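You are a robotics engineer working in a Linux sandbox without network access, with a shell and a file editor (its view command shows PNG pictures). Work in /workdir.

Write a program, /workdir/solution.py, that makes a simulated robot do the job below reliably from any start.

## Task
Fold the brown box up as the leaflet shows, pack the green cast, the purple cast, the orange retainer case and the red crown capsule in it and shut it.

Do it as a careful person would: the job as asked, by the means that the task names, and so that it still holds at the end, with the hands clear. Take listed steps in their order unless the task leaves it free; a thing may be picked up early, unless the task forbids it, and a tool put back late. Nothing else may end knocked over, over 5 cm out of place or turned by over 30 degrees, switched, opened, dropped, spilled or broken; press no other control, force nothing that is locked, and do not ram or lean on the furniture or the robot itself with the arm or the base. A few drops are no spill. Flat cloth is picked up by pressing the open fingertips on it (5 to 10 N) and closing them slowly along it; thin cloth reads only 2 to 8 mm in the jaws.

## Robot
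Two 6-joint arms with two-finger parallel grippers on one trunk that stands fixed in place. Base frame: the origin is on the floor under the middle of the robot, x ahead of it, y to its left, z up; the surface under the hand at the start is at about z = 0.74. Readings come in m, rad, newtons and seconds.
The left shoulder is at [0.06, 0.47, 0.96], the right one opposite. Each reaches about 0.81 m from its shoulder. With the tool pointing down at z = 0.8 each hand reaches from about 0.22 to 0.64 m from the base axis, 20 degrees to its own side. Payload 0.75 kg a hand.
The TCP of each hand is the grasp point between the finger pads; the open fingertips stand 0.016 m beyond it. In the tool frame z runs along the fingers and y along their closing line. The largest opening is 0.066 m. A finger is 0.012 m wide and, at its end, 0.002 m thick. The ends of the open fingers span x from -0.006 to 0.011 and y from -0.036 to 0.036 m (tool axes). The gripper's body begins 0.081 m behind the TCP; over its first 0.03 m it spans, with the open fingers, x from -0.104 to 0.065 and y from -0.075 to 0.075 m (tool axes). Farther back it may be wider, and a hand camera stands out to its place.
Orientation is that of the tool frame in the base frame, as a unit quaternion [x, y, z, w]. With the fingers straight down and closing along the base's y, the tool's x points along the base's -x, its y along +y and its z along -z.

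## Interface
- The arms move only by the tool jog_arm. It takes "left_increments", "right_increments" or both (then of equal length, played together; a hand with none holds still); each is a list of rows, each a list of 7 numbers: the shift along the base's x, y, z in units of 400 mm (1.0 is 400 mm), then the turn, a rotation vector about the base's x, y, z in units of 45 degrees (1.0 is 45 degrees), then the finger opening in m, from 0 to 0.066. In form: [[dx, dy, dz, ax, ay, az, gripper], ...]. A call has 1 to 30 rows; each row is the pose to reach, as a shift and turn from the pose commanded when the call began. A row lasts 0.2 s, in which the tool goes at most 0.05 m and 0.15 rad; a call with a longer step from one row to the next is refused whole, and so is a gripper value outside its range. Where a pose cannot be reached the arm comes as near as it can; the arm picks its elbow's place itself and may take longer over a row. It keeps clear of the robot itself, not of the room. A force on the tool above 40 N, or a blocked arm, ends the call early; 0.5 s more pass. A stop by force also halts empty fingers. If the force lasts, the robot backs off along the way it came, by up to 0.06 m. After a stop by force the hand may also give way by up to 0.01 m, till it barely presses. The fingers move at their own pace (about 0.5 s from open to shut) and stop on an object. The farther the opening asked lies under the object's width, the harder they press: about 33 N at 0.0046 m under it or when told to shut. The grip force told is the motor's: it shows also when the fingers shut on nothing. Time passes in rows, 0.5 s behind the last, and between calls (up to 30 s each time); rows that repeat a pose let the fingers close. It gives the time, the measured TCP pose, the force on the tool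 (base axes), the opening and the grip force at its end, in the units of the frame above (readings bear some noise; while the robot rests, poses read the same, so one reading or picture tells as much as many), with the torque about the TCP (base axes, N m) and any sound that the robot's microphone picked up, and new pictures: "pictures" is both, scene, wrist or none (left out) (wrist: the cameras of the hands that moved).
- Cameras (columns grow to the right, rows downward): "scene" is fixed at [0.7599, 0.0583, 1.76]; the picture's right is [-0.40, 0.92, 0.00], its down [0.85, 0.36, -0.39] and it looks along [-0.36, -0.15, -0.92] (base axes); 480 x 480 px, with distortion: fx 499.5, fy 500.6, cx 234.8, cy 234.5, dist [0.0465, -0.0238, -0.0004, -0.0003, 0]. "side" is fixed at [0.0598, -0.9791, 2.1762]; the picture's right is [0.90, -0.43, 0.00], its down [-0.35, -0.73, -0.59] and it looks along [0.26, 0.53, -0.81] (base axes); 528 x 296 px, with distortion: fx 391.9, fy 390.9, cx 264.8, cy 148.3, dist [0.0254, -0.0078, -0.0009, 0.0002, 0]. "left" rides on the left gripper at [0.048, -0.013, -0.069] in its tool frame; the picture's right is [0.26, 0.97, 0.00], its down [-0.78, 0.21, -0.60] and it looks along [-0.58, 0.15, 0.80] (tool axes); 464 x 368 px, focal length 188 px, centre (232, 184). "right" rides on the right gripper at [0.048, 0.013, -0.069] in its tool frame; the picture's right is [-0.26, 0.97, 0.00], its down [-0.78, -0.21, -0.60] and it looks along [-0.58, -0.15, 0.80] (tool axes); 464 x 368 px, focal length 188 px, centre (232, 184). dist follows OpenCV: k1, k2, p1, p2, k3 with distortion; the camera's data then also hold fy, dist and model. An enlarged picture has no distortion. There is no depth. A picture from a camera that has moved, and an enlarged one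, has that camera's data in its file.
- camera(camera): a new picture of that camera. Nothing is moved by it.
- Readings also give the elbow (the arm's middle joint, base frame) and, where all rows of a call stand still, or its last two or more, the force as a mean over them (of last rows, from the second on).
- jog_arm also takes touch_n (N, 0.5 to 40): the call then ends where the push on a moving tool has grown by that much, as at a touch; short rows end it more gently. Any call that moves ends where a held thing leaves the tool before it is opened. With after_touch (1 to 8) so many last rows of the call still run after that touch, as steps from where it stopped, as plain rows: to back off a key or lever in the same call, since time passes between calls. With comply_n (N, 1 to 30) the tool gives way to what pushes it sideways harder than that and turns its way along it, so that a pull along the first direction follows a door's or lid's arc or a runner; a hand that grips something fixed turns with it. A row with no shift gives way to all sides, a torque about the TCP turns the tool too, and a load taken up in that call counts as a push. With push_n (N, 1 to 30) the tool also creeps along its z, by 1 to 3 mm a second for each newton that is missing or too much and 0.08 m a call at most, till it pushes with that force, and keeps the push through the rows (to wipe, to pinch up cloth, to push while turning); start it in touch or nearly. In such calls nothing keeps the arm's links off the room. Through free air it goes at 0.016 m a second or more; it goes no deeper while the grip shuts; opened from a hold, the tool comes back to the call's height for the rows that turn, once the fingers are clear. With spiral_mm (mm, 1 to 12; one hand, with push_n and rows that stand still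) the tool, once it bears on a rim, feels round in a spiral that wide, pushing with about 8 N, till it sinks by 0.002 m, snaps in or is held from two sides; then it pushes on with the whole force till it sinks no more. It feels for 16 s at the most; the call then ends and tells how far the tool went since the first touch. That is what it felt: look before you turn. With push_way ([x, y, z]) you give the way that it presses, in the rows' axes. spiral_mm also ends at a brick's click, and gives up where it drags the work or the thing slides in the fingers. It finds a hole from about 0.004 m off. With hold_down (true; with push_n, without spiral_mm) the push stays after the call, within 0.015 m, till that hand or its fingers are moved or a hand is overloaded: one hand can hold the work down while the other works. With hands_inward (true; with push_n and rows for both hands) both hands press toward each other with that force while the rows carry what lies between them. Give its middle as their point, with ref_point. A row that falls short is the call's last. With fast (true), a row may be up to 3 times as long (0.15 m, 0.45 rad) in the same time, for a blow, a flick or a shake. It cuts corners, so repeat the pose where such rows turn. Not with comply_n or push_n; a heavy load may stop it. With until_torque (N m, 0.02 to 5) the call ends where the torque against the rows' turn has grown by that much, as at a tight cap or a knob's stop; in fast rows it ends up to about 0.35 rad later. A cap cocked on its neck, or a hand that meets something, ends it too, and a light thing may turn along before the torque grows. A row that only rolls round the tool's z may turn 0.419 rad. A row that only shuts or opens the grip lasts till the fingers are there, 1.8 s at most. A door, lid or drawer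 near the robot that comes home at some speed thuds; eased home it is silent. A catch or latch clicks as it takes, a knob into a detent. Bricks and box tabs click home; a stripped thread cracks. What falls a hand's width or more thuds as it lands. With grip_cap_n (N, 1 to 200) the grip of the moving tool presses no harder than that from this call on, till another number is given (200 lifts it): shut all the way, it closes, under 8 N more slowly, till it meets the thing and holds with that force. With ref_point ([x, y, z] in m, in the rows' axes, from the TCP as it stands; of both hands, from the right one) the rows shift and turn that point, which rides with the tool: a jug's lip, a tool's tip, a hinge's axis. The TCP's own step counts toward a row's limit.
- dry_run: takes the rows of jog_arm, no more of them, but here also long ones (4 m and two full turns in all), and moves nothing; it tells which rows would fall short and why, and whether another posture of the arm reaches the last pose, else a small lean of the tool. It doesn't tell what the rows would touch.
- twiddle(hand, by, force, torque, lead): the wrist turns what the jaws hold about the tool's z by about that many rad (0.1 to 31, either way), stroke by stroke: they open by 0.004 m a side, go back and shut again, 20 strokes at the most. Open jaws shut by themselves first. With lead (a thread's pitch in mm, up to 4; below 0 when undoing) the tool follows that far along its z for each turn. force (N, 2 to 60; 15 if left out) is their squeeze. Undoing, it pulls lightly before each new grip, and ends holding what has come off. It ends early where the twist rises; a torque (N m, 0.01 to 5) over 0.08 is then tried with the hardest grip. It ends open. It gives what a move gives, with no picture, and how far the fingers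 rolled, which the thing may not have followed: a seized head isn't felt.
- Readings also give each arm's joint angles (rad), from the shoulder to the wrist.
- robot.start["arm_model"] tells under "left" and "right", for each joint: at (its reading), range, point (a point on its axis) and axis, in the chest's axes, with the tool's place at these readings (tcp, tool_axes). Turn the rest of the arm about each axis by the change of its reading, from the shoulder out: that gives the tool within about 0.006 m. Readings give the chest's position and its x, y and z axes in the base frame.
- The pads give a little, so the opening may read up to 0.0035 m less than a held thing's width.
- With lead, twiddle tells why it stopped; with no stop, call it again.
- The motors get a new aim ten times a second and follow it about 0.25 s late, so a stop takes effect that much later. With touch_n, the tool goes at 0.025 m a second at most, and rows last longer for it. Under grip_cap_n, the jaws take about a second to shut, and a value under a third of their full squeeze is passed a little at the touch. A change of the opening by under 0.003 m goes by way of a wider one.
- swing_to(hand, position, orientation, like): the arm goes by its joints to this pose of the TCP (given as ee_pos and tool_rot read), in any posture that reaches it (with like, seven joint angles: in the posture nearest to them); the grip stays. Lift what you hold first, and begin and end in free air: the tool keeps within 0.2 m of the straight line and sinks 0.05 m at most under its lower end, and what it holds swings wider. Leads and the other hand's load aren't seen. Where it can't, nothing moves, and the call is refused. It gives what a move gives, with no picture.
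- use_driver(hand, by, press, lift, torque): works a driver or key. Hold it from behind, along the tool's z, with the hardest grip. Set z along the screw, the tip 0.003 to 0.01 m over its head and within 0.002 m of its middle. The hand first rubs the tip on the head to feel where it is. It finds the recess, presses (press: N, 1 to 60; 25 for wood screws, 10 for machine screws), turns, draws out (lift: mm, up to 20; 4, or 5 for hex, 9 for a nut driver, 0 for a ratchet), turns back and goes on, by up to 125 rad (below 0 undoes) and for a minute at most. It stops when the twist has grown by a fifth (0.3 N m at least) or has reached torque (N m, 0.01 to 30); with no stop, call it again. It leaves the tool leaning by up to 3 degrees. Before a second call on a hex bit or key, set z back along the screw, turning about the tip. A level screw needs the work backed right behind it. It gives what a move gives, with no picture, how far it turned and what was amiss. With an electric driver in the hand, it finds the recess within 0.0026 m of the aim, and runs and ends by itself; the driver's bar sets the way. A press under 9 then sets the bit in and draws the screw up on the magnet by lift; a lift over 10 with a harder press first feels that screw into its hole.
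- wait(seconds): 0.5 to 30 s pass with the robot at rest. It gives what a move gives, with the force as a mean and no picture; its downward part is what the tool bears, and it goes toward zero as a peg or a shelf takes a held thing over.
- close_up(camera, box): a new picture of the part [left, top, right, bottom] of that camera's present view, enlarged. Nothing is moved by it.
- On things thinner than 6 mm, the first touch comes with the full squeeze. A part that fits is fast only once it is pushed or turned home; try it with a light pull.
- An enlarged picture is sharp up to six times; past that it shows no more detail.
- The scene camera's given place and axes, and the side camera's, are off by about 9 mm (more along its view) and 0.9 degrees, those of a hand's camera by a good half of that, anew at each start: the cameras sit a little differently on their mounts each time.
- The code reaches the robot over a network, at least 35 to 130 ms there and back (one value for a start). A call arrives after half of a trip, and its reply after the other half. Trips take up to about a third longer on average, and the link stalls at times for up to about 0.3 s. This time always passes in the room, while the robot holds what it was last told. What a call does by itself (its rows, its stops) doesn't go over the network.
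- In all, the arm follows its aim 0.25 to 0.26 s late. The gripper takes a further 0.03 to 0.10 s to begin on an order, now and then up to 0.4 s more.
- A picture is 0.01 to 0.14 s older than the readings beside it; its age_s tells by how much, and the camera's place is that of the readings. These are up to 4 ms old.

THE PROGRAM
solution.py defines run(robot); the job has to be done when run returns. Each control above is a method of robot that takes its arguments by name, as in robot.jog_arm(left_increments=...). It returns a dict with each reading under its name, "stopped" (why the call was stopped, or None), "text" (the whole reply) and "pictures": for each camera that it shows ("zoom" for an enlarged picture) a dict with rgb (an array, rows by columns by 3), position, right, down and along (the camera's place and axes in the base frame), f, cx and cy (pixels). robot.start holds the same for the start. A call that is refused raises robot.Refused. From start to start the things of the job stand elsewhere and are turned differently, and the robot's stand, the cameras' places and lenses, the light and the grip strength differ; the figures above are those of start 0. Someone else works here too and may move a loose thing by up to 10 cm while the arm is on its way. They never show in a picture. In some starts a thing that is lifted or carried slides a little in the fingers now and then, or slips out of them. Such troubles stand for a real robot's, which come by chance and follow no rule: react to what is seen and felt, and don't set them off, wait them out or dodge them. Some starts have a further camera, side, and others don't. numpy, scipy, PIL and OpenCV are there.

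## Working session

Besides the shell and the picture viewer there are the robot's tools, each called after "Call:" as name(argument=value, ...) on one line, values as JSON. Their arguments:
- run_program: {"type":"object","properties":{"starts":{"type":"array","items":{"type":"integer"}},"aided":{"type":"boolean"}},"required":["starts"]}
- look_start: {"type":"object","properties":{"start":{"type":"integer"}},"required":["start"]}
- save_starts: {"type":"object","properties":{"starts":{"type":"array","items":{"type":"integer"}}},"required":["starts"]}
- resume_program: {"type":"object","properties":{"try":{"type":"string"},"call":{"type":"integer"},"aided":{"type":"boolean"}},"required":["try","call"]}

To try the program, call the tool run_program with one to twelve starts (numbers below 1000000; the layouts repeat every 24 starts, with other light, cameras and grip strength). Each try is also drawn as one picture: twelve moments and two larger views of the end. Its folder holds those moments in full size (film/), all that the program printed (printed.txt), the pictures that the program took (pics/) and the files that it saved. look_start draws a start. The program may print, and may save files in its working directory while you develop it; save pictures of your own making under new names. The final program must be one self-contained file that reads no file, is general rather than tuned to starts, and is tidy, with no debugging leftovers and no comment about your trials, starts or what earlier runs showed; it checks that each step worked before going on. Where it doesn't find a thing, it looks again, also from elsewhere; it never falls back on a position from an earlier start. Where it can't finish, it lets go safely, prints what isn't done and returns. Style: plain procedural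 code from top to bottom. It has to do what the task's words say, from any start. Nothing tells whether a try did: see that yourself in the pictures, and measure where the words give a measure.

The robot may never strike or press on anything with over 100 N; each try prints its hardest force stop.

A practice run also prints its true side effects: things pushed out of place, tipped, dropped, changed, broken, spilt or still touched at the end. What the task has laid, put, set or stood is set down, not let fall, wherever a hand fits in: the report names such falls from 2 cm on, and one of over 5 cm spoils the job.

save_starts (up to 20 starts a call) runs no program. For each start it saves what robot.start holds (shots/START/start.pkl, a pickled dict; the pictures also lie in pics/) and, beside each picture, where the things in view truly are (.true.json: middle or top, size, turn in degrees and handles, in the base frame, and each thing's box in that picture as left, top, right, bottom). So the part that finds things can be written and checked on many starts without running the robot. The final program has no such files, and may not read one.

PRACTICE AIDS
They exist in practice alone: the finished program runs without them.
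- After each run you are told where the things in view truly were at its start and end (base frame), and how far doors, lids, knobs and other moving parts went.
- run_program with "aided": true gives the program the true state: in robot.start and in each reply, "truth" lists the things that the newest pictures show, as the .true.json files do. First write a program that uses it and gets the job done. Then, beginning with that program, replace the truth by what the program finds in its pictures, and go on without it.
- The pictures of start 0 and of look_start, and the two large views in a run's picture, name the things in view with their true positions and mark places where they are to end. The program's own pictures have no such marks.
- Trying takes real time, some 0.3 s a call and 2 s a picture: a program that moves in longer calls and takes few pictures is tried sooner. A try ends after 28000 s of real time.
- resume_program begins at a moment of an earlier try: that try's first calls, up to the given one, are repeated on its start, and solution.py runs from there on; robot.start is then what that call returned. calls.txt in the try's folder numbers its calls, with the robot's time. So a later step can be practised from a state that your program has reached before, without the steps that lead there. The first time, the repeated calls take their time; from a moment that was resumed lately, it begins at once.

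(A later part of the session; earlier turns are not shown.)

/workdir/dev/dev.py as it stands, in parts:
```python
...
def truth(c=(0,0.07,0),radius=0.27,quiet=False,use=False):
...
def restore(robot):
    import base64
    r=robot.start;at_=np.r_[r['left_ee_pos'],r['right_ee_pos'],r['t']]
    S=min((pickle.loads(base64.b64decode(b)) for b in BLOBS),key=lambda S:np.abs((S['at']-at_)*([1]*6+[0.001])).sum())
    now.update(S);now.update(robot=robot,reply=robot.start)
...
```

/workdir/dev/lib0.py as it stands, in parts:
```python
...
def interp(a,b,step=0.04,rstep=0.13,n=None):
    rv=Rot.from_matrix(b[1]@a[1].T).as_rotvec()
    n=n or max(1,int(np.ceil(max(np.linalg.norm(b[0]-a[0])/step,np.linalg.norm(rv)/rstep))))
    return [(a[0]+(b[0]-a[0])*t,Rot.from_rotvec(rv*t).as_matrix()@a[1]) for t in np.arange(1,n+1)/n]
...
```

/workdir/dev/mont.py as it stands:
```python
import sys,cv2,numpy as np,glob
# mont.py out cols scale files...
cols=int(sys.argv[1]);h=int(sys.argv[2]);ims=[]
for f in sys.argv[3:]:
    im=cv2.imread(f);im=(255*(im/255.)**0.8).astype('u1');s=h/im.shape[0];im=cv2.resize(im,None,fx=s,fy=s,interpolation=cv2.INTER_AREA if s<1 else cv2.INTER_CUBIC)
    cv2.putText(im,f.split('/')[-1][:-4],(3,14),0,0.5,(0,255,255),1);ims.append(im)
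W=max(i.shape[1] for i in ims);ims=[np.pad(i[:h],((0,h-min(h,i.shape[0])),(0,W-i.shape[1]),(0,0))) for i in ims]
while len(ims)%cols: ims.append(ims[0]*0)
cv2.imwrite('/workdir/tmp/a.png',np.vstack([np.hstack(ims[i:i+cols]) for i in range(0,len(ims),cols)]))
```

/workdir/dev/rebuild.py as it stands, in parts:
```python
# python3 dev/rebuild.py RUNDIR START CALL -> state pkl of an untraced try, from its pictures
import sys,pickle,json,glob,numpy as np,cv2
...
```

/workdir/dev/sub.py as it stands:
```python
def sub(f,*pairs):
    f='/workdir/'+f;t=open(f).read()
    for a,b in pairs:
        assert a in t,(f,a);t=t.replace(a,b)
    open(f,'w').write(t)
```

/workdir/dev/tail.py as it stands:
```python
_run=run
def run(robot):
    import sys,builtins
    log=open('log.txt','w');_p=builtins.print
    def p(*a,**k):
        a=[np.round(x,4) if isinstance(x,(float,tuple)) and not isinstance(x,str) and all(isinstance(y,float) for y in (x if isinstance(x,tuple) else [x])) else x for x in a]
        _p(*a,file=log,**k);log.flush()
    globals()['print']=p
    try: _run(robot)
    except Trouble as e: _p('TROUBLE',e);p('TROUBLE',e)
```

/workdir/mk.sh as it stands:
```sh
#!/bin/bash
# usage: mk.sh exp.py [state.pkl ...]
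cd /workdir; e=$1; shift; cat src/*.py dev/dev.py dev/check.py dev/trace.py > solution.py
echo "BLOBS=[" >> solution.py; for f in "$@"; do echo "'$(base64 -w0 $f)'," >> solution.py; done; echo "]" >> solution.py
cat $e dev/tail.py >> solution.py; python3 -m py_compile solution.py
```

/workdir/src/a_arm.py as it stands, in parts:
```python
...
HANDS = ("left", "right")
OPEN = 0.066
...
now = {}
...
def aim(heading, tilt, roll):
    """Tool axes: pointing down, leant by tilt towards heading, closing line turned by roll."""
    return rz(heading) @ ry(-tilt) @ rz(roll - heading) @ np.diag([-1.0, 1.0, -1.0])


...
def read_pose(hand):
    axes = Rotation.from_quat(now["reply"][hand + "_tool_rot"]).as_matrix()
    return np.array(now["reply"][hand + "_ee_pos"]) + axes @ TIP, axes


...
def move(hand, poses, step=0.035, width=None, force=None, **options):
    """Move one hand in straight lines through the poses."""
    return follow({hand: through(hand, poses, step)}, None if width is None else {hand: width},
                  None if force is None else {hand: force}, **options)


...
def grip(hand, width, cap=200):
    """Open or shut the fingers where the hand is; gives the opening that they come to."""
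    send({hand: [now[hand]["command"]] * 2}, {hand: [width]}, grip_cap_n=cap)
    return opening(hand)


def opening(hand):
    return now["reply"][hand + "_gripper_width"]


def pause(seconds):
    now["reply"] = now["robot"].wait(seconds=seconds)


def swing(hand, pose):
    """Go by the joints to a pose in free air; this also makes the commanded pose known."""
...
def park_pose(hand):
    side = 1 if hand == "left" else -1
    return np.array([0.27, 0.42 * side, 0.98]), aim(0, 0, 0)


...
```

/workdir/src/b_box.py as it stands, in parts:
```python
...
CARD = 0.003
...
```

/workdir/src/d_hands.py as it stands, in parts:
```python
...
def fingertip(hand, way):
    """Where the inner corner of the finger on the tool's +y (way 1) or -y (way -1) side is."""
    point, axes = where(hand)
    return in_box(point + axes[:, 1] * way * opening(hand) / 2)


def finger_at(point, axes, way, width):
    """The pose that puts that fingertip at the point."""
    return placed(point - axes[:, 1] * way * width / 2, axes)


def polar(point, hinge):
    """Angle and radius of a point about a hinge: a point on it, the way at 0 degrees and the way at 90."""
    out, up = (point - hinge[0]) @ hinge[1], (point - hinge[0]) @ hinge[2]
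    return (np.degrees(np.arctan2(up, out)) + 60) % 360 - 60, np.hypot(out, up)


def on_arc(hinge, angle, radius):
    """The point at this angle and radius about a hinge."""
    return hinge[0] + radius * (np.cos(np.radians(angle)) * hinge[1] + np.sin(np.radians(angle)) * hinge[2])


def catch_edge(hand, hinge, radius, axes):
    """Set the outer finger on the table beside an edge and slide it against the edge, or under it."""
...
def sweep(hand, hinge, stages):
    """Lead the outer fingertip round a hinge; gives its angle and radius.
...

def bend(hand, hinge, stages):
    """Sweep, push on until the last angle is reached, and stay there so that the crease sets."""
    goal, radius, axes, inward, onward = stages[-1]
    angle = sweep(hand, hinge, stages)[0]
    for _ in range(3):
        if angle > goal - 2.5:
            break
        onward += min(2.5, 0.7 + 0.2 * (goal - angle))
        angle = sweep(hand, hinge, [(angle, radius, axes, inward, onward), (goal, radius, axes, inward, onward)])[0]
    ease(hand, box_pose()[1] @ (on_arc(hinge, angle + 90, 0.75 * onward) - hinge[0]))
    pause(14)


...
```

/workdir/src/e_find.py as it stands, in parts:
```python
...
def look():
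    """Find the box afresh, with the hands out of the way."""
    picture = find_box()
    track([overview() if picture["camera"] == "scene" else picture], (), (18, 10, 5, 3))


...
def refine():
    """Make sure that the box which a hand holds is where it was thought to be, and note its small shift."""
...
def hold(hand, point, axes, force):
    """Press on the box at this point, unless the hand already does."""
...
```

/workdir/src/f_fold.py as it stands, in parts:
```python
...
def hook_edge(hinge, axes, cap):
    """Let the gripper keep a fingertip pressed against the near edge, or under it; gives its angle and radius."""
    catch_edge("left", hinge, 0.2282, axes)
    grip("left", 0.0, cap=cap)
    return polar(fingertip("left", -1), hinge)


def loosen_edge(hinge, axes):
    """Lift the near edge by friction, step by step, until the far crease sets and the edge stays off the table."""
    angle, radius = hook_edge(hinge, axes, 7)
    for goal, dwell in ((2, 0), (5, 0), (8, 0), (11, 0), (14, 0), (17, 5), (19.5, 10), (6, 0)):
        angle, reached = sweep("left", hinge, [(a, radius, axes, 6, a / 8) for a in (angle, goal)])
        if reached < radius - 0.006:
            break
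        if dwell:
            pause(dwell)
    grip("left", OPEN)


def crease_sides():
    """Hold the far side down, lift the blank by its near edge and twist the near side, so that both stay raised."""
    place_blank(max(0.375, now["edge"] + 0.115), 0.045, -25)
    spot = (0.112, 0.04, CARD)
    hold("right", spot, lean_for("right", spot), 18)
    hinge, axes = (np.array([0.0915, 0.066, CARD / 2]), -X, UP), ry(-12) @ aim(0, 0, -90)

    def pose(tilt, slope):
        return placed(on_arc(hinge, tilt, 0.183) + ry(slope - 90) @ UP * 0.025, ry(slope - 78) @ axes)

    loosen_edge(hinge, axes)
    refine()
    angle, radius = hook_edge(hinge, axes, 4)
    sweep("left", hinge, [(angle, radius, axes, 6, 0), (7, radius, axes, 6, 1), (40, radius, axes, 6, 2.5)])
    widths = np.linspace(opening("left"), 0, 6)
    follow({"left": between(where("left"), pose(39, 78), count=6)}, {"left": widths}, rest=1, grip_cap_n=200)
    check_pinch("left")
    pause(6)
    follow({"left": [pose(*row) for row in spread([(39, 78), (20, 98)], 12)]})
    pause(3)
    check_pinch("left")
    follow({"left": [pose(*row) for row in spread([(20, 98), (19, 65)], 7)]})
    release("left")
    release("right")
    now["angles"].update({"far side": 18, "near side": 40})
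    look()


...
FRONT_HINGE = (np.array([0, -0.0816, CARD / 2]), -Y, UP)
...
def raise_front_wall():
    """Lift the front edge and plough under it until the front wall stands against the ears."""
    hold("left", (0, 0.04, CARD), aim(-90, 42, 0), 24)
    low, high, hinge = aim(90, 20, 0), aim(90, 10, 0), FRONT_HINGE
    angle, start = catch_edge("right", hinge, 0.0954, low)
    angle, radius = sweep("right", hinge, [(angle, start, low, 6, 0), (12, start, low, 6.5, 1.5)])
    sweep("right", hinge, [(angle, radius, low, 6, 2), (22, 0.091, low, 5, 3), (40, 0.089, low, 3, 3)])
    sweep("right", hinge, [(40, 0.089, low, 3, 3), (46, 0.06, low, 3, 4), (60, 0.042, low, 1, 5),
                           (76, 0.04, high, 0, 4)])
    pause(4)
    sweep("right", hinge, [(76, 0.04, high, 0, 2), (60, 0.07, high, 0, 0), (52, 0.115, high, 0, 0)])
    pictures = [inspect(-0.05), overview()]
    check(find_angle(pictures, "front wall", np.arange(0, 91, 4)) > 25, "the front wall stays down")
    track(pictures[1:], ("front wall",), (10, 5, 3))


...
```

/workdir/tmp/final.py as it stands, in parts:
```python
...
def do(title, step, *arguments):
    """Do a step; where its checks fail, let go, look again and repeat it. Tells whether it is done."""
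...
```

Call:
resume_program(try="065_start136", call=104, aided=true)

```text
start 136: the program ran to its end; ended at 305 s after 62 calls; force stops 0; side effects: none; picture: runs/073_start136/film.png
truly, at the start (base frame, m): brown box middle [0.446, 0.021, 0.741], turned 9.0 degrees; green cast middle [0.51, -0.312, 0.758], turned 91.0 degrees; brown box inside top [0.446, 0.023, 0.743], turned 9.0 degrees; purple cast middle [0.408, -0.229, 0.758], turned 91.0 degrees; orange retainer case middle [0.407, -0.315, 0.757], turned 91.0 degrees; red crown capsule middle [0.508, -0.223, 0.755], turned 91.0 degrees; brown box left side middle [0.333, 0.003, 0.741], turned to 0.0 degrees (shut 90.0, open 0.0); brown box left back ear middle [0.317, 0.105, 0.741], turned to 0.0 degrees (shut 90.0, open 0.0); brown box left front ear middle [0.35, -0.102, 0.741], turned to -0.0 degrees (shut 90.0, open 0.0); brown box back wall middle [0.429, 0.124, 0.741], turned to -0.0 degrees (shut 90.0, open 0.0); brown box front wall middle [0.462, -0.082, 0.741], turned to -0.0 degrees (shut 90.0, open 0.0); dispatch tray middle [0.458, -0.27, 0.746], turned 91.0 degrees; brown box wall top middle [0.466, -0.107, 0.741], turned to -0.0 degrees (shut 90.0, open 0.0); brown box left lid wing middle [0.31, 0.208, 0.741], turned to 0.0 degrees (shut 90.0, open 0.0); brown box inner wall middle [0.471, -0.132, 0.741], turned to 0.0 degrees (shut 90.0, open 0.0); teal t-shirt middle [0.486, -0.55, 0.785], its own corners (two of the hem, then the upper outer ends) [[0.53, -0.414, 0.746], [0.505, -0.55, 0.745], [0.409, -0.464, 0.747], [0.565, -0.48, 0.745]], the middle of its top edge [0.477, -0.689, 0.753], 13% lying open
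truly, at the end (base frame, m): brown box middle [0.417, 0.044, 0.742], turned -25.0 degrees; green cast middle [0.51, -0.312, 0.758], turned 91.0 degrees; brown box inside top [0.418, 0.046, 0.743], turned -25.0 degrees; purple cast middle [0.408, -0.229, 0.758], turned 91.0 degrees; orange retainer case middle [0.407, -0.315, 0.757], turned 91.0 degrees; red crown capsule middle [0.508, -0.223, 0.755], turned 91.0 degrees; brown box left lid wing middle [0.408, 0.275, 0.742], turned to 0.4 degrees (shut 90.0, open 0.0); brown box left back ear middle [0.361, 0.184, 0.756], turned to -0.6 degrees (shut 90.0, open 0.0); teal t-shirt middle [0.486, -0.55, 0.785], its own corners (two of the hem, then the upper outer ends) [[0.53, -0.414, 0.746], [0.505, -0.55, 0.745], [0.409, -0.464, 0.747], [0.565, -0.48, 0.745]], the middle of its top edge [0.477, -0.689, 0.753], 13% lying open; folded teal t-shirt middle [0.552, 0.503, 0.769], turned -89.0 degrees; folded teal t-shirt middle [0.557, 0.507, 0.749], turned -91.0 degrees; dispatch tray middle [0.458, -0.27, 0.746], turned 91.0 degrees; brown box lid flap middle [0.541, 0.315, 0.742], turned to -0.2 degrees (shut 90.0, open 0.0); brown box lid middle [0.502, 0.229, 0.742], turned to 0.2 degrees (shut 90.0, open 0.0); brown box left side middle [0.318, 0.09, 0.756], turned to 40.1 degrees (shut 90.0, open 0.0); brown box back wall middle [0.46, 0.139, 0.742], turned to -0.2 degrees (shut 90.0, open 0.0)
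truly, parts that move: brown box left side turns from 90 (shut) to 0 (open) degrees: 0 at the start, 0 to 73.5 on the way, 40.1 at the end; brown box left back ear turns from 90 (shut) to 0 (open) degrees: 0 at the start, -0.6 to 0.1 on the way, -0.6 at the end; brown box left front ear turns from 90 (shut) to 0 (open) degrees: -0 at the start, -0 to -0 on the way, -0 at the end; brown box back wall turns from 90 (shut) to 0 (open) degrees: -0 at the start, -0.2 to 13.3 on the way, -0.2 at the end; brown box front wall turns from 90 (shut) to 0 (open) degrees: -0 at the start, -0 to 1.9 on the way, 0.8 at the end; brown box wall top turns from 90 (shut) to 0 (open) degrees: -0 at the start, -0 to 0.7 on the way, 0.6 at the end; brown box left lid wing turns from 90 (shut) to 0 (open) degrees: 0 at the start, 0 to 0.4 on the way, 0.4 at the end; brown box inner wall turns from 90 (shut) to 0 (open) degrees: 0 at the start, 0 to 0 on the way, -0 at the end
```

```bash
cd /workdir && D=$(ls -d runs/*_start136 | tail -1); cat $D/log.txt | cut -c1-250 | tail -n +5
```

```text
   grip left 65.6  
   sweep left (1.72 225.7) w63.6 d(-4 1 0.1) tilt2
   sweep left (5 225.3) w62.4 d(-3 1 0.1) tilt5 fs=5
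   sweep left (8 225.4) w60.8 d(-3 0 0.1) tilt7 ns=4 fw=3
   sweep left (11 225.3) w59.2 d(-2 0 0.1) tilt10 fs=10
   sweep left (14 225.2) w58.0 d(-1 -1 0.1) tilt13 fs=13 bw=3
   sweep left (17 225.3) w57.6 d(0 -1 0.1) tilt16 fs=16
   sweep left (20 225.1) w57.6 d(1 -2 1.1) tilt19 fs=19
   sweep left (7 224.7) w56.2 d(-3 -1 1.1) tilt6 fs=6
   grip left 66.0  
   RESIDUAL 4.1
   track 93 {}
   refine   d(-4 1 1.4) tilt4 ns=1
   catch_edge left (21.5 221.9) w66.0 
   grip left 64.6  
   sweep left (43 209.6) w32.2 d(18 -9 1.4) tilt42 fs=42 ns=14 bw=13
   check_pinch left  w7.2 d(17 -9 1.4) tilt42 ns=18
   >> stopped in row 12 (left hand): the held thing left the tool; the commanded pose is now the measured one
   check_pinch left  w2.0 d(0 -1 0.4) tilt22 fs=22 ns=74 bw=4 lid=3
   look  (420.8 40.8 -438.5) d(-4 3 0.1) lid=0 ns=40 bw=-0
  => True d(-4 3 0.1)
MARK 02 t 305.4
```

```bash
cd /workdir && for f in $(grep -l "## crease the sides" runs/04[5-9]*/log.txt runs/05*/log.txt | tail -16); do awk '/## crease the sides/{p=1} p&&/=>/{p=0} p' $f | grep -E "catch_edge|sweep left|check_pinch|>>" | tail -5 | sed 's/d(.*) //; s/  */ /g; s/check_pinch left/cp/; s/catch_edge left/ce/; s/sweep left/sw/' | tr '\n' '|' | cut -c1-230; echo; done
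```

```text
 sw (40 219.6) w46.5 tilt37 fs=37 ns=10 bw=11 fw=4| ce (212.2 216.2) w66.0 | sw (45 193.6) w3.3 tilt43 fs=42 ns=31 bw=13 lid=6| cp w2.4 tilt40 fs=39 ns=35| cp w2.1 tilt24 fs=24 ns=74 bw=7 lid=2|

 sw (40 223.9) w61.0 tilt38 fs=38 ns=8 bw=12 fw=4| ce (-232.4 221.9) w66.0 | sw (43 210.0) w34.6 tilt44 fs=44 ns=6 bw=14| cp w2.8 tilt40 fs=40 ns=31 bw=11| cp w1.8 tilt21 fs=21 ns=76 bw=4 lid=4|

 sw (43 213.4) w39.4 tilt2| ce (-222.2 222.6) w66.0 | sw (42 214.5) w44.6 tilt43 fs=42 ns=6 bw=13 fw=5| cp w2.9 tilt41 ns=30| cp w1.9 tilt21 fs=21 ns=75 bw=4 lid=3|

 sw (40 226.4) w64.0 tilt39 fs=39 ns=6 bw=12 fw=4| ce (-284.2 221.5) w66.1 | sw (41 186.8) w2.1 tilt41 fs=41 ns=37 bw=13 fw=5| cp w1.8 tilt42| cp w1.8 tilt28 fs=28 ns=70 bw=7 lid=4|

 sw (43 214.9) w43.0 tilt2| ce (-67.5 225.2) w65.9 | sw (41 219.2) w57.4 tilt41 fs=41 ns=5 bw=13 fw=5| cp w3.0 tilt40 ns=30| cp w2.1 tilt21 fs=21 ns=75 bw=4 lid=4|

 sw (40 218.6) w43.8 tilt36 fs=36 ns=11 bw=11 fw=4| ce (-165.9 219.8) w66.0 | sw (45 196.1) w2.8 tilt44 fs=43 ns=30 bw=14| cp w4.4 tilt41 fs=40 ns=28| cp w3.6 tilt22 fs=22 ns=68 bw=5 lid=3|

 sw (40 226.7) w65.2 tilt39 fs=38 ns=7 bw=12 fw=4| ce (27.5 220.9) w66.0 | sw (46 198.1) w3.4 tilt45 fs=44 ns=27 bw=14 fw=6| cp w2.8 tilt40 fs=40 ns=31 bw=11| cp w2.0 tilt23 fs=23 ns=74 bw=6 lid=3|

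 sw (40 226.7) w66.0 tilt39 fs=38 ns=6 bw=12 fw=4| ce (-275.9 219.4) w66.0 | sw (46 197.2) w3.2 tilt44 fs=44 ns=30 bw=14 fw=6| cp w4.5 tilt41 fs=40| cp w3.7 tilt23 fs=23 ns=67 bw=6 lid=3|

 sw (40 223.1) w56.3 tilt38 fs=37 ns=10 bw=11 fw=4| ce (-250.9 219.7) w65.9 | sw (43 206.7) w28.2 tilt45 fs=44 ns=7 bw=14 fw=6| cp w6.7 tilt41 fs=40 ns=22| cp w2.2 tilt22 fs=22 ns=74 bw=6 lid=3|

 sw (40 219.9) w43.5 tilt37 fs=37 ns=9 bw=11 fw=4| ce (64.4 219.6) w65.9 | sw (46 197.5) w2.9 tilt44 fs=44 ns=31 bw=14 fw=6| cp w2.1 tilt40 fs=40 ns=35 bw=11| cp w1.9 tilt23 fs=23 ns=73 bw=6 lid=3|

 sw (40 220.9) w48.2 tilt37 fs=37 ns=13 bw=11 fw=4| ce (-232.8 222.1) w66.0 | sw (46 197.7) w2.6 tilt43 fs=43 ns=32 bw=14| cp w2.2 tilt40 fs=40 ns=34| cp w1.8 tilt23 fs=23 ns=74 bw=5 lid=3|

 sw (40 224.9) w62.5 tilt38 fs=38 ns=8 bw=12 fw=4| ce (-252.7 222.5) w65.9 | sw (44 210.0) w28.5 tilt45 fs=45 ns=7 bw=14 fw=6| cp w2.9 tilt41 fs=41 ns=29| cp w1.9 tilt21 fs=21 ns=76 bw=4 lid=4|

 sw (44 209.5) w33.0 tilt2| ce (1.8 225.4) w65.9 | sw (43 215.5) w42.8 tilt43 fs=43 ns=6 bw=14 fw=5| cp w2.8 tilt40 fs=40 ns=31| cp w2.0 tilt21 fs=21 ns=76 bw=5 lid=4|

 sw (40 219.4) w45.2 tilt37 fs=37 ns=11 bw=11 fw=4| ce (-16.7 218.1) w66.0 | sw (46 195.4) w3.4 tilt43 fs=43 ns=30 bw=14 lid=6| cp w2.4 tilt40 fs=40 ns=34| cp w2.0 tilt24 fs=24 ns=74 bw=6 lid=3|

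 sw (44 208.2) w23.8 d(6 -1 -0.3)| ce (-395.1 225.1) w65.9 | sw (42 215.8) w46.7 tilt43 fs=42 ns=6 bw=13 fw=5| cp w2.4 tilt40 ns=33| cp w1.9 tilt21 fs=21 ns=76 bw=4 lid=4|

 sw (42 217.4) w53.9 tilt2| ce (-335.8 224.8) w66.1 | sw (41 218.7) w55.1 tilt41 fs=41 ns=6 bw=13 fw=5| cp w2.9 tilt40 ns=30| cp w2.0 tilt20 fs=20 ns=76 bw=4 lid=4|
```

```bash
cd /workdir; cp -r src bak/src_073; python3 - <<'E'
import glob,json
L=open('runs/065_start147/calls.txt').read().split('\n')
out=[]
for l in L[150:275]:
    w=l.split()
    if w[3]!='jog_arm': out.append('%s:%s@%.0f'%(w[0],w[3][:5],float(w[1])))
print(' '.join(out))
print([f.split('/')[-1] for f in sorted(glob.glob('runs/065_start147/pics/*right.png'))])
E
```

```text
153:camer@339 154:close@340 155:close@340 157:wait@344 158:camer@344 177:swing@379 180:swing@384 182:camer@387 183:close@387 187:close@394 192:wait@422 199:wait@455 206:close@467 213:wait@484 216:wait@494 217:camer@494 218:close@494 222:camer@505 223:close@506 227:close@512 234:wait@531 237:wait@540 238:camer@540 239:close@540 243:camer@552 244:close@552 248:close@559 255:wait@577 258:wait@586 259:camer@587 260:close@587 264:camer@598 265:close@598 269:close@605
['000_right.png', '006_right.png', '011_right.png', '015_right.png', '019_right.png', '022_right.png', '025_right.png', '167_right.png', '188_right.png', '253_right.png', '276_right.png', '298_right.png', '320_right.png', '423_right.png', '426_right.png', '438_right.png', '442_right.png', '446_right.png', '458_right.png', '462_right.png', '466_right.png', '478_right.png', '482_right.png', '485_right.png', '487_right.png', '489_right.png', '492_right.png', '504_right.png', '535_right.png']
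```

Call:
save_starts(starts=[147,118,142])

```text
shots/147: start.pkl, pics/000_scene.true.json, pics/000_right.true.json, pics/000_left.true.json, pics/000_side.true.json
shots/118: start.pkl, pics/000_scene.true.json, pics/000_right.true.json, pics/000_left.true.json, pics/000_side.true.json
shots/142: start.pkl, pics/000_scene.true.json, pics/000_right.true.json, pics/000_left.true.json, pics/000_side.true.json
```

```bash
cd /workdir && for f in $(grep -l "## raise the front wall" runs/04[5-9]*/log.txt runs/05*/log.txt | tail -12); do awk '/## raise the front wall/{p=1} p&&/=>/{p=0} p' $f | grep -E "catch_edge|sweep right|Trying" | head -4 | sed 's/d([^)]*) //; s/  */ /g; s/catch_edge right/ce/; s/sweep right/sw/; s/w6[56].[0-9]//' | tr '\n' '|' | cut -c1-230; echo; done | grep .
python3 - <<'E'
p='dev/rebuild.py'
t=open(p).read()
t=t.replace("S={k:(","if os.environ.get('ANGLES'): now['angles'].update(eval(os.environ['ANGLES']))\nS={k:(",1)
open(p,'w').write(t)
E
FLAT=0.385,0.03,0 ANGLES="{'far side':89,'near side':89,'far front ear':84,'near front ear':84,'far back ear':-22,'near back ear':-22}" python3 dev/rebuild.py runs/065_start147 147 223
cat > tmp/e11_body.py <<'E'
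def tr():
    A=truth(c=(0,-0.05,0),radius=0.2,quiet=True);return [A.get(k,np.nan) for k in ('front wall','wall top','inner wall')]
_sweep=sweep.__closure__[[i for i,n in enumerate(sweep.__code__.co_freevars) if n=='f'][0]].cell_contents
def trial(tilt,cap,goals,inward=6):
    hold("left",(0,0.04,CARD),aim(-90,42,0),24)
    low,hinge=aim(90,tilt,0),FRONT_HINGE
    a,r=catch_edge("right",hinge,0.0954,low);out=['r%.1f z%.1f'%(r*1e3,fingertip('right',-1)[2]*1e3)]
    if cap: grip('right',0.0,cap=cap);a,r=polar(fingertip('right',-1),hinge)
    for b in goals:
        a,r2=_sweep('right',hinge,[(a,r,low,inward,a/8),(b,r,low,inward+0.5,b/8)]);t=tr()
        out.append('%.0f r%.1f w%.0f F%.0f [%.0f %.0f %.0f]'%(a,r2*1e3,opening('right')*1e3,now['reply']['right_force'][1],*t))
        if t[0]<1 and a>6: break
    print('TRIAL',tilt,cap,' | '.join(out))
    if t[0]>1: _sweep('right',hinge,[(a,r2,low,inward,a/8),(3,r,low,inward,0)])
    grip('right',OPEN)
    move('right',[finger_at(on_arc(hinge,8,0.106),low,-1,OPEN)],0.01,width=OPEN)
    print('   rest',tr());refine()
def run(robot):
    restore(robot)
    for h in HANDS: now[h].update(command=read_pose(h),sure=False,press=0,grip=OPEN)
    pause(0.5)
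    for h in HANDS: swing(h,park_pose(h))
    look();print(tr())
    for t in TRIALS: trial(*t)
E
(echo "TRIALS=[(t,c,g) for _ in range(2) for t,c,g in [(20,0,(12,)),(20,0,(3,6,9,12)),(12,0,(12,)),(12,7,(3,6,9,12)),(20,7,(3,6,9,12))]]"; cat tmp/e11_body.py) > tmp/e11.py; ./mk.sh tmp/e11.py runs/065_start147/state_223.pkl
```

```text
 ce (-419.8 92.9)  | sw (10 92.6)  iw=5 wt=6 fw=6| sw (42 88.2)  iw=11 wt=13 fw=31| sw (83 47.3)  iw=1 wt=2 fw=82 ffe=88 nfe=88 fs=84 ns=84|
 ce (88.7 93.3)  | sw (12 92.9)  iw=6 wt=6 fw=6| sw (42 89.4)  iw=12 wt=13 fw=31 fs=89| sw (84 46.1)  iw=1 wt=2 fw=84 ffe=89 nfe=88 ns=84|
 ce (-243.8 93.7)  | sw (11 93.5)  iw=5 wt=6 fw=7| sw (43 89.0)  iw=11 wt=13 fw=33| sw (84 46.1)  iw=1 wt=2 fw=85 ffe=89 nfe=89 fs=86 ns=85|
 ce (-290.9 93.4)  | sw (11 93.1)  iw=5 wt=6 fw=6| sw (42 88.8)  iw=12 wt=13 fw=32| sw (85 47.3)  iw=1 wt=2 fw=85 ffe=89 nfe=89 fs=84 ns=85|
 ce (-204.3 93.3)  | sw (12 93.0)  iw=5 wt=6 fw=7| sw (42 89.5)  iw=12 wt=13 fw=31| sw (81 46.5)  iw=1 wt=2 fw=81 ffe=88 nfe=88 fs=86 ns=84|
 ce (-300.3 94.9)  | sw (12 94.5)  iw=5 wt=5 fw=7| sw (41 89.9)  iw=12 wt=14 fw=30| sw (80 46.7)  iw=1 wt=2 fw=83 ffe=88 nfe=88 fs=85 ns=85|
 ce (413.3 93.2)  | sw (12 92.6)  iw=5 wt=6 fw=6| sw (42 88.9)  iw=11 wt=12 fw=32 fs=89| sw (82 45.9)  iw=1 wt=2 fw=82 ffe=89 nfe=88 ns=84|
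 ce (-233.7 94.0)  | sw (12 93.4)  iw=6 wt=7 fw=8| sw (43 90.1)  iw=11 wt=12 fw=34| sw (82 46.0)  iw=1 wt=2 fw=84 ffe=89 nfe=89 fs=85 ns=85|
 ce (-436.3 93.9)  | sw (12 93.2)  iw=5 wt=6 fw=8| sw (41 88.7)  iw=11 wt=12 fw=32 fs=88| sw (82 46.2)  iw=1 wt=2 fw=83 ffe=89 nfe=89 ns=86|
 ce (-0.65 93.7)  | sw (12 93.3)  iw=5 wt=6 fw=7| sw (42 89.6)  iw=12 wt=13 fw=31| sw (81 45.7)  iw=1 wt=2 fw=82 ffe=88 nfe=88 fs=85 ns=85|
 ce (-0.74 93.9)  | sw (12 92.9)  iw=6 wt=7 fw=8| sw (44 89.0)  iw=10 wt=11 fw=35| sw (83 44.4)  iw=1 wt=2 fw=84 ffe=89 nfe=89 fs=84 ns=85|
 ce (-213.9 94.1)  | sw (12 93.1)  iw=6 wt=6 fw=7| sw (43 88.6)  iw=11 wt=12 fw=33 fs=88| sw (85 45.9)  iw=1 wt=2 fw=86 ffe=89 nfe=89 fs=85 ns=85|
box [ 0.30419384 -0.01035612 -0.01457284] edge 0.17800000000000005 {'left': array([-0.1,  0. , -0.3, -0.7,  0.6, -0.5]), 'right': array([-0.1, -0.2,  0.3, -1.3,  1.9, -1.8])}
t 505.5
```

Call:
resume_program(try="065_start147", call=223, aided=true)

```text
start 147: the program ran to its end; ended at 667 s after 162 calls; force stops 3, the hardest at 40 N; side effects: post box is still touched; picture: runs/075_start147/film.png
truly, at the start (base frame, m): brown box middle [0.308, -0.007, 0.741], turned 0.0 degrees; green cast middle [0.351, -0.233, 0.758], turned -85.0 degrees; brown box inside top [0.308, -0.006, 0.743], turned 0.0 degrees; purple cast middle [0.46, -0.308, 0.758], turned -85.0 degrees; orange retainer case middle [0.454, -0.222, 0.757], turned -85.0 degrees; red crown capsule middle [0.361, -0.322, 0.755], turned -85.0 degrees; brown box back wall middle [0.309, 0.097, 0.741], turned to -0.0 degrees (shut 90.0, open 0.0); brown box right side middle [0.422, -0.008, 0.741], turned to 0.0 degrees (shut 90.0, open 0.0); brown box right back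 ear middle [0.423, 0.095, 0.741], turned to 0.0 degrees (shut 90.0, open 0.0); dispatch tray middle [0.406, -0.271, 0.746], turned -85.0 degrees; brown box front wall middle [0.307, -0.112, 0.741], turned to -0.0 degrees (shut 90.0, open 0.0); brown box right front ear middle [0.421, -0.115, 0.741], turned to -0.0 degrees (shut 90.0, open 0.0); brown box left side middle [0.194, -0.006, 0.741], turned to 0.0 degrees (shut 90.0, open 0.0); brown box lid middle [0.31, 0.196, 0.741], turned to 0.0 degrees (shut 90.0, open 0.0); teal t-shirt middle [0.336, -0.55, 0.785], its own corners (two of the hem, then the upper outer ends) [[0.38, -0.414, 0.746], [0.354, -0.55, 0.745], [0.259, -0.464, 0.747], [0.415, -0.48, 0.745]], the middle of its top edge [0.327, -0.69, 0.753], 13% lying open; brown box left back ear middle [0.195, 0.097, 0.741], turned to 0.0 degrees (shut 90.0, open 0.0)
truly, at the end (base frame, m): brown box middle [0.398, 0.042, 0.741], turned -1.0 degrees; green cast middle [0.351, -0.234, 0.758], turned -85.0 degrees; brown box inside top [0.398, 0.043, 0.743], turned -1.0 degrees; purple cast middle [0.46, -0.308, 0.758], turned -85.0 degrees; orange retainer case middle [0.453, -0.222, 0.757], turned -85.0 degrees; red crown capsule middle [0.361, -0.323, 0.755], turned -85.0 degrees; brown box inner wall middle [0.396, -0.114, 0.743], turned to 0.7 degrees (shut 90.0, open 0.0); brown box wall top middle [0.396, -0.088, 0.742], turned to 0.5 degrees (shut 90.0, open 0.0); brown box back wall middle [0.399, 0.146, 0.741], turned to 0.3 degrees (shut 90.0, open 0.0); brown box front wall middle [0.397, -0.063, 0.742], turned to 0.5 degrees (shut 90.0, open 0.0); brown box right front ear middle [0.461, -0.041, 0.766], turned to 82.4 degrees (shut 90.0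, open 0.0); brown box right side middle [0.491, 0.041, 0.764], turned to 86.7 degrees (shut 90.0, open 0.0); brown box left front ear middle [0.333, -0.04, 0.765], turned to 82.2 degrees (shut 90.0, open 0.0); brown box left side middle [0.306, 0.043, 0.764], turned to 88.5 degrees (shut 90.0, open 0.0); brown box right back ear middle [0.498, 0.143, 0.763], turned to -13.3 degrees (shut 90.0, open 0.0); brown box left back ear middle [0.299, 0.145, 0.764], turned to -19.3 degrees (shut 90.0, open 0.0)
truly, parts that move: brown box back wall turns from 90 (shut) to 0 (open) degrees: -0 at the start, -0.2 to 14.3 on the way, 0.3 at the end; brown box right side turns from 90 (shut) to 0 (open) degrees: 0 at the start, 0 to 147.6 on the way, 86.7 at the end; brown box right back ear turns from 90 (shut) to 0 (open) degrees: 0 at the start, -32 to 2.1 on the way, -13.3 at the end; brown box front wall turns from 90 (shut) to 0 (open) degrees: -0 at the start, -0.1 to 9.8 on the way, 0.5 at the end; brown box right front ear turns from 90 (shut) to 0 (open) degrees: -0 at the start, -32.1 to 138.6 on the way, 82.4 at the end; brown box left side turns from 90 (shut) to 0 (open) degrees: 0 at the start, 0 to 148.9 on the way, 88.5 at the end; brown box lid turns from 90 (shut) to 0 (open) degrees: 0 at the start, -0.2 to 3.3 on the way, -0.1 at the end; brown box left back ear turns from 90 (shut) to 0 (open) degrees: 0 at the start, -37.2 to 0 on the way, -19.3 at the end
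```

```bash
cd /workdir && D=$(ls -d runs/*_start147 | tail -1); grep -v "grip right\|catch_edge\|refine" $D/log.txt | cut -c1-250
```

```text
   look  (392.4 33.9 -54.9) d(3 3 0.1) nbe=-19
[nan, nan, nan]
TRIAL 20 0 r94.4 z0.9 | 11 r94.3 w66 F-10 [6 6 5]
   rest [1.1, 1.3, 1.3]
TRIAL 20 0 r93.3 z0.9 | 1 r93.3 w66 F-7 [2 1 1] | 5 r92.8 w66 F-7 [5 3 2] | 9 r92.7 w66 F-6 [7 5 4] | 12 r91.9 w66 F-3 [10 6 5]
   rest [0.8, 1.2, 1.3]
TRIAL 12 0 r93.8 z0.8 | 11 r92.9 w66 F-8 [7 6 6]
   rest [0.8, 1.1, 1.2]
TRIAL 12 7 r93.9 z0.6 | 1 r93.7 w65 F-8 [2 1 1] | 5 r93.3 w64 F-9 [4 3 2] | 9 r92.6 w62 F-5 [6 6 5] | 13 r92.1 w58 F-3 [9 7 6]
   rest [0.8, 0.8, 0.9]
TRIAL 20 7 r93.5 z0.8 | 1 r93.5 w65 F-10 [2 1 1] | 5 r93.1 w59 F-2 [4 2 2] | 8 r92.3 w58 F-5 [6 5 4] | 12 r91.1 w52 F-6 [8 8 7]
   rest [0.7, 0.7, 0.8]
TRIAL 20 0 r93.8 z0.8 | 11 r93.0 w66 F-10 [8 6 6]
   rest [0.7, 1.2, 1.3]
TRIAL 20 0 r93.9 z0.9 | 1 r93.7 w66 F-7 [2 1 1] | 5 r93.5 w66 F0 [5 2 2] | 8 r93.3 w66 F-7 [6 4 4] | 12 r92.9 w66 F-6 [9 6 5]
   rest [0.8, 1.2, 1.3]
TRIAL 12 0 r94.1 z0.6 | 11 r93.3 w66 F-8 [8 6 6]
   rest [0.8, 1.1, 1.2]
TRIAL 12 7 r94.0 z0.7 | 2 r94.1 w65 F1 [3 1 1] | 4 r93.7 w62 F-3 [4 3 2] | 8 r93.5 w61 F-9 [6 5 4] | 11 r93.1 w59 F-10 [7 6 6]
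   rest [0.4, 0.8, 0.9]
TRIAL 20 7 r94.2 z1.0 | 1 r94.2 w63 F-7 [1 1 1] | 4 r94.0 w59 F-3 [4 2 2] | 8 r93.5 w56 F-9 [5 4 4] | 13 r92.6 w51 F-4 [8 7 6]
   rest [0.5, 0.5, 0.7]
```

```bash
cd /workdir; P=runs/065_start147/pics; python3 dev/mont.py 4 260 $P/253_right.png $P/276_right.png $P/298_right.png $P/320_right.png $P/254_zoom.png $P/277_zoom.png $P/299_zoom.png $P/321_zoom.png; sed -n 207,218p runs/065_start147/calls.txt | cut -c1-150; sed -n 270,282p runs/065_start147/calls.txt | cut -c1-150 | tr '\n' ';'
```

```text
207 469.2 s jog_arm
208 470.8 s jog_arm
209 472.3 s jog_arm
210 473.7 s jog_arm
211 476.3 s jog_arm
212 479.8 s jog_arm
213 484.5 s wait
214 488.3 s jog_arm
215 492.7 s jog_arm
216 493.8 s wait
217 493.8 s camera
218 493.9 s close_up
270 609.0 s jog_arm;271 610.5 s jog_arm;272 612.1 s jog_arm;273 613.5 s jog_arm;274 615.9 s jog_arm;275 619.4 s jog_arm;276 623.9 s wait;277 627.7 s jog_arm;278 632.1 s jog_arm;279 633.2 s wait;280 633.2 s camera;281 633.3 s close_up;282 639.6 s jog_arm;
```

View /workdir/tmp/a.png

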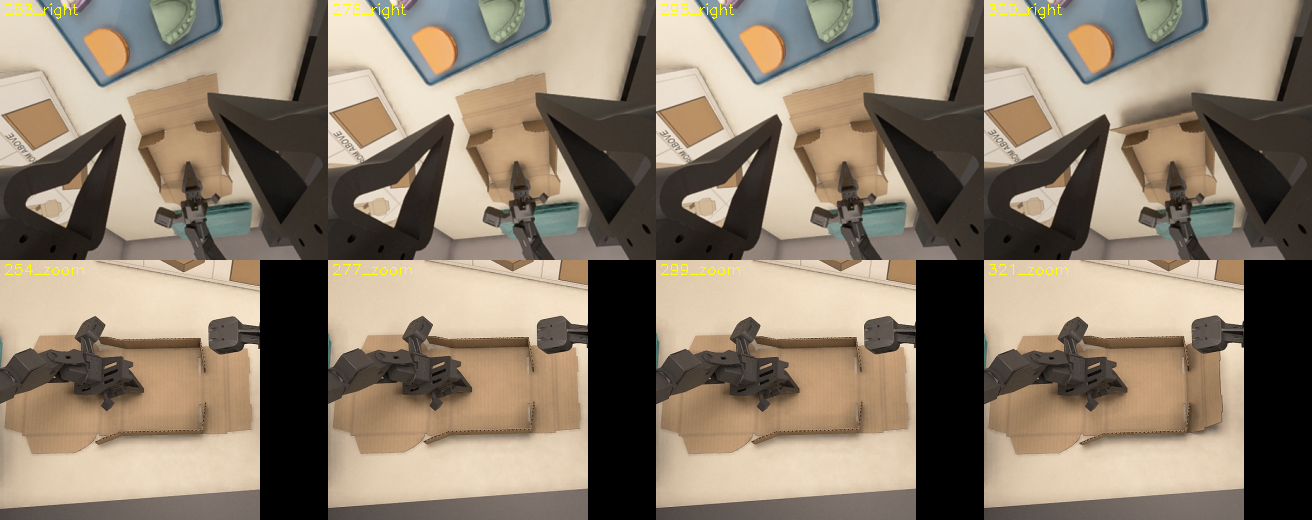

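```bash
cd /workdir && cat > tmp/e12_body.py <<'E'
def tr():
    A=truth(c=(0,-0.05,0),radius=0.2,quiet=True);return [A.get(k,np.nan) for k in ('front wall','wall top','inner wall')]
_sweep=sweep.__closure__[[i for i,n in enumerate(sweep.__code__.co_freevars) if n=='f'][0]].cell_contents
def trial(tilt,cap,goals):
    hold("left",(0,0.04,CARD),aim(-90,42,0),24)
    low,hinge=aim(90,tilt,0),FRONT_HINGE
    a,r=catch_edge("right",hinge,0.0954,low);out=['r%.1f'%(r*1e3)]
    if cap: grip('right',0.0,cap=cap);a,r=polar(fingertip('right',-1),hinge)
    def st(b): return (b,np.interp(b,[12,22,40],[r,0.091,0.089]),low,np.interp(b,[0,12,22,40],[6,6.5,5,3]),np.interp(b,[0,12,22],[0,1.5,3]))
    r2=r
    for b in goals:
        a,r2=_sweep('right',hinge,[(a,r2,*st(a)[2:]),st(b)]);t=tr()
        out.append('%.0f r%.1f F%.0f [%.0f %.0f %.0f]'%(a,r2*1e3,now['reply']['right_force'][1],*t))
        if t[0]<4 and a>10: break
    print('TRIAL',tilt,cap,' | '.join(out))
    grip('right',OPEN)
    move('right',[finger_at(on_arc(hinge,max(a,12),0.115),low,-1,OPEN)],0.01,width=OPEN)
    t=tr();print('   rest',t);refine();return t[0]
def run(robot):
    restore(robot)
    for h in HANDS: now[h].update(command=read_pose(h),sure=False,press=0,grip=OPEN)
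    pause(0.5)
    for h in HANDS: swing(h,park_pose(h))
    look()
    for t in TRIALS:
        if trial(*t)>3: break
E
(echo "TRIALS=[(20,0,(12,22,40)),(20,0,(12,22,40)),(20,0,(12,17,22,28,34,40)),(20,0,(12,17,22,28,34,40)),(12,0,(12,17,22,28,34,40))]"; cat tmp/e12_body.py) > tmp/e12.py; ./mk.sh tmp/e12.py runs/065_start147/state_223.pkl
```

```text
(no output)
```

Call:
resume_program(try="065_start147", call=223, aided=true)

```text
start 147: the program ran to its end; ended at 568 s after 69 calls; force stops 0; side effects: post box is still touched; picture: runs/076_start147/film.png
truly, at the start (base frame, m): brown box middle [0.308, -0.007, 0.741], turned 0.0 degrees; green cast middle [0.351, -0.233, 0.758], turned -85.0 degrees; brown box inside top [0.308, -0.006, 0.743], turned 0.0 degrees; purple cast middle [0.46, -0.308, 0.758], turned -85.0 degrees; orange retainer case middle [0.454, -0.222, 0.757], turned -85.0 degrees; red crown capsule middle [0.361, -0.322, 0.755], turned -85.0 degrees; brown box back wall middle [0.309, 0.097, 0.741], turned to -0.0 degrees (shut 90.0, open 0.0); brown box right side middle [0.422, -0.008, 0.741], turned to 0.0 degrees (shut 90.0, open 0.0); brown box right back ear middle [0.423, 0.095, 0.741], turned to 0.0 degrees (shut 90.0, open 0.0); dispatch tray middle [0.406, -0.271, 0.746], turned -85.0 degrees; brown box front wall middle [0.307, -0.112, 0.741], turned to -0.0 degrees (shut 90.0, open 0.0); brown box right front ear middle [0.421, -0.115, 0.741], turned to -0.0 degrees (shut 90.0, open 0.0); brown box left side middle [0.194, -0.006, 0.741], turned to 0.0 degrees (shut 90.0, open 0.0); brown box lid middle [0.31, 0.196, 0.741], turned to 0.0 degrees (shut 90.0, open 0.0); teal t-shirt middle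 [0.336, -0.55, 0.785], its own corners (two of the hem, then the upper outer ends) [[0.38, -0.414, 0.746], [0.354, -0.55, 0.745], [0.259, -0.464, 0.747], [0.415, -0.48, 0.745]], the middle of its top edge [0.327, -0.69, 0.753], 13% lying open; brown box left back ear middle [0.195, 0.097, 0.741], turned to 0.0 degrees (shut 90.0, open 0.0)
truly, at the end (base frame, m): brown box middle [0.395, 0.039, 0.741], turned -2.0 degrees; green cast middle [0.351, -0.234, 0.758], turned -85.0 degrees; brown box inside top [0.396, 0.041, 0.743], turned -2.0 degrees; purple cast middle [0.46, -0.308, 0.758], turned -85.0 degrees; orange retainer case middle [0.453, -0.222, 0.757], turned -85.0 degrees; red crown capsule middle [0.361, -0.323, 0.755], turned -85.0 degrees; brown box back wall middle [0.399, 0.143, 0.741], turned to 0.2 degrees (shut 90.0, open 0.0); brown box inner wall middle [0.39, -0.116, 0.742], turned to 0.4 degrees (shut 90.0, open 0.0); brown box wall top middle [0.391, -0.091, 0.742], turned to 0.2 degrees (shut 90.0, open 0.0); brown box front wall middle [0.392, -0.065, 0.741], turned to -0.0 degrees (shut 90.0, open 0.0); brown box right side middle [0.488, 0.036, 0.764], turned to 86.8 degrees (shut 90.0, open 0.0); brown box right front ear middle [0.457, -0.045, 0.766], turned to 82.5 degrees (shut 90.0, open 0.0); brown box right back ear middle [0.498, 0.138, 0.763], turned to -13.4 degrees (shut 90.0, open 0.0); brown box left side middle [0.303, 0.043, 0.764], turned to 88.6 degrees (shut 90.0, open 0.0); brown box left front ear middle [0.329, -0.04, 0.765], turned to 82.2 degrees (shut 90.0, open 0.0); brown box left back ear middle [0.299, 0.145, 0.764], turned to -19.4 degrees (shut 90.0, open 0.0)
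truly, parts that move: brown box back wall turns from 90 (shut) to 0 (open) degrees: -0 at the start, -0 to 0.3 on the way, 0.2 at the end; brown box right side turns from 90 (shut) to 0 (open) degrees: 0 at the start, 0 to 86.9 on the way, 86.8 at the end; brown box right back ear turns from 90 (shut) to 0 (open) degrees: 0 at the start, -13.4 to 0 on the way, -13.4 at the end; brown box front wall turns from 90 (shut) to 0 (open) degrees: -0 at the start, -0 to 6.5 on the way, -0 at the end; brown box right front ear turns from 90 (shut) to 0 (open) degrees: -0 at the start, -0 to 82.5 on the way, 82.5 at the end; brown box left side turns from 90 (shut) to 0 (open) degrees: 0 at the start, 0 to 88.6 on the way, 88.6 at the end; brown box lid turns from 90 (shut) to 0 (open) degrees: 0 at the start, -0.1 to 0 on the way, -0.1 at the end; brown box left back ear turns from 90 (shut) to 0 (open) degrees: 0 at the start, -19.4 to 0 on the way, -19.4 at the end
```

```bash
cd /workdir && D=$(ls -d runs/*_start147 | tail -1); grep -v "grip right\|catch_edge\|refine" $D/log.txt | cut -c1-300
```

```text
   look  (392.4 33.9 -54.9) d(3 3 0.1) nbe=-19
TRIAL 20 0 r93.9 | 10 r94.1 F-10 [6 6 5] | 28 r86.7 F-1 [-0 0 0]
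   rest [-0.0, 0.2, 0.4]
TRIAL 20 0 r94.2 | 11 r94.1 F-9 [3 4 3]
   rest [-0.0, 0.4, 0.6]
TRIAL 20 0 r94.3 | 10 r94.0 F-9 [6 6 5] | 21 r86.3 F-1 [-0 0 0]
   rest [-0.0, 0.3, 0.5]
TRIAL 20 0 r94.5 | 12 r94.1 F-9 [6 6 5] | 22 r87.4 F-1 [-0 0 0]
   rest [-0.0, 0.1, 0.2]
TRIAL 12 0 r94.6 | 11 r94.3 F-9 [6 5 5] | 21 r86.5 F-1 [-0 0 0]
   rest [-0.0, 0.2, 0.4]
```

```bash
cd /workdir && PYTHONPATH=dev python3 - <<'E'
from sub import sub
t=open('src/f_fold.py').read()
a=t.index('def loosen_edge');b=t.index('def crease_sides')
open('src/f_fold.py','w').write(t[:a]+t[b:])
sub('src/f_fold.py',('''    loosen_edge(hinge, axes)
''','''    loosen_edge("left", hinge, axes, hook_edge(hinge, axes, 7),
                [(2, 0), (5, 0), (8, 0), (11, 0), (14, 0), (17, 5), (19.5, 10), (6, 0)])
'''),('''    angle, start = catch_edge("right", hinge, 0.0954, low)
''','''    loosen_edge("right", hinge, low, catch_edge("right", hinge, 0.0954, low), [(4, 0), (8, 0), (11, 2), (3, 0)])
    angle, start = catch_edge("right", hinge, 0.0954, low)
'''))
sub('src/d_hands.py',('''def bend(hand''','''def loosen_edge(hand, hinge, axes, caught, steps):
    """Lift a caught edge by friction and lower it gently, so that it stays far enough off the table to be hooked.

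    A step is an angle and the seconds to stay there.
    """
    angle, radius = caught
    for goal, dwell in steps:
        angle, reached = sweep(hand, hinge, [(a, radius, axes, 6, a / 8) for a in (angle, goal)])
        if reached < radius - 0.006:
            break
        if dwell:
            pause(dwell)
    grip(hand, OPEN)
    sweep(hand, hinge, [(angle, radius + gap, axes, 0, 0) for gap in (0, 0.01)])


def bend(hand'''))
E
cat > tmp/e13.py <<'E'
_le=loosen_edge
def loosen_edge(*a):
    _le(*a);A=truth(c=(0,-0.05,0),radius=0.2,quiet=True);print('   RESIDUAL',[A.get(k) for k in ('front wall','wall top','inner wall')])
def run(robot):
    restore(robot)
    for h in HANDS: now[h].update(command=read_pose(h),sure=False,press=0,grip=OPEN)
    pause(0.5)
    for h in HANDS: swing(h,park_pose(h))
    look()
    do('raise the front wall',raise_front_wall)
    do('roll the inner wall over',roll_inner_wall)
E
./mk.sh tmp/e13.py runs/065_start147/state_223.pkl
```

```text
(no output)
```

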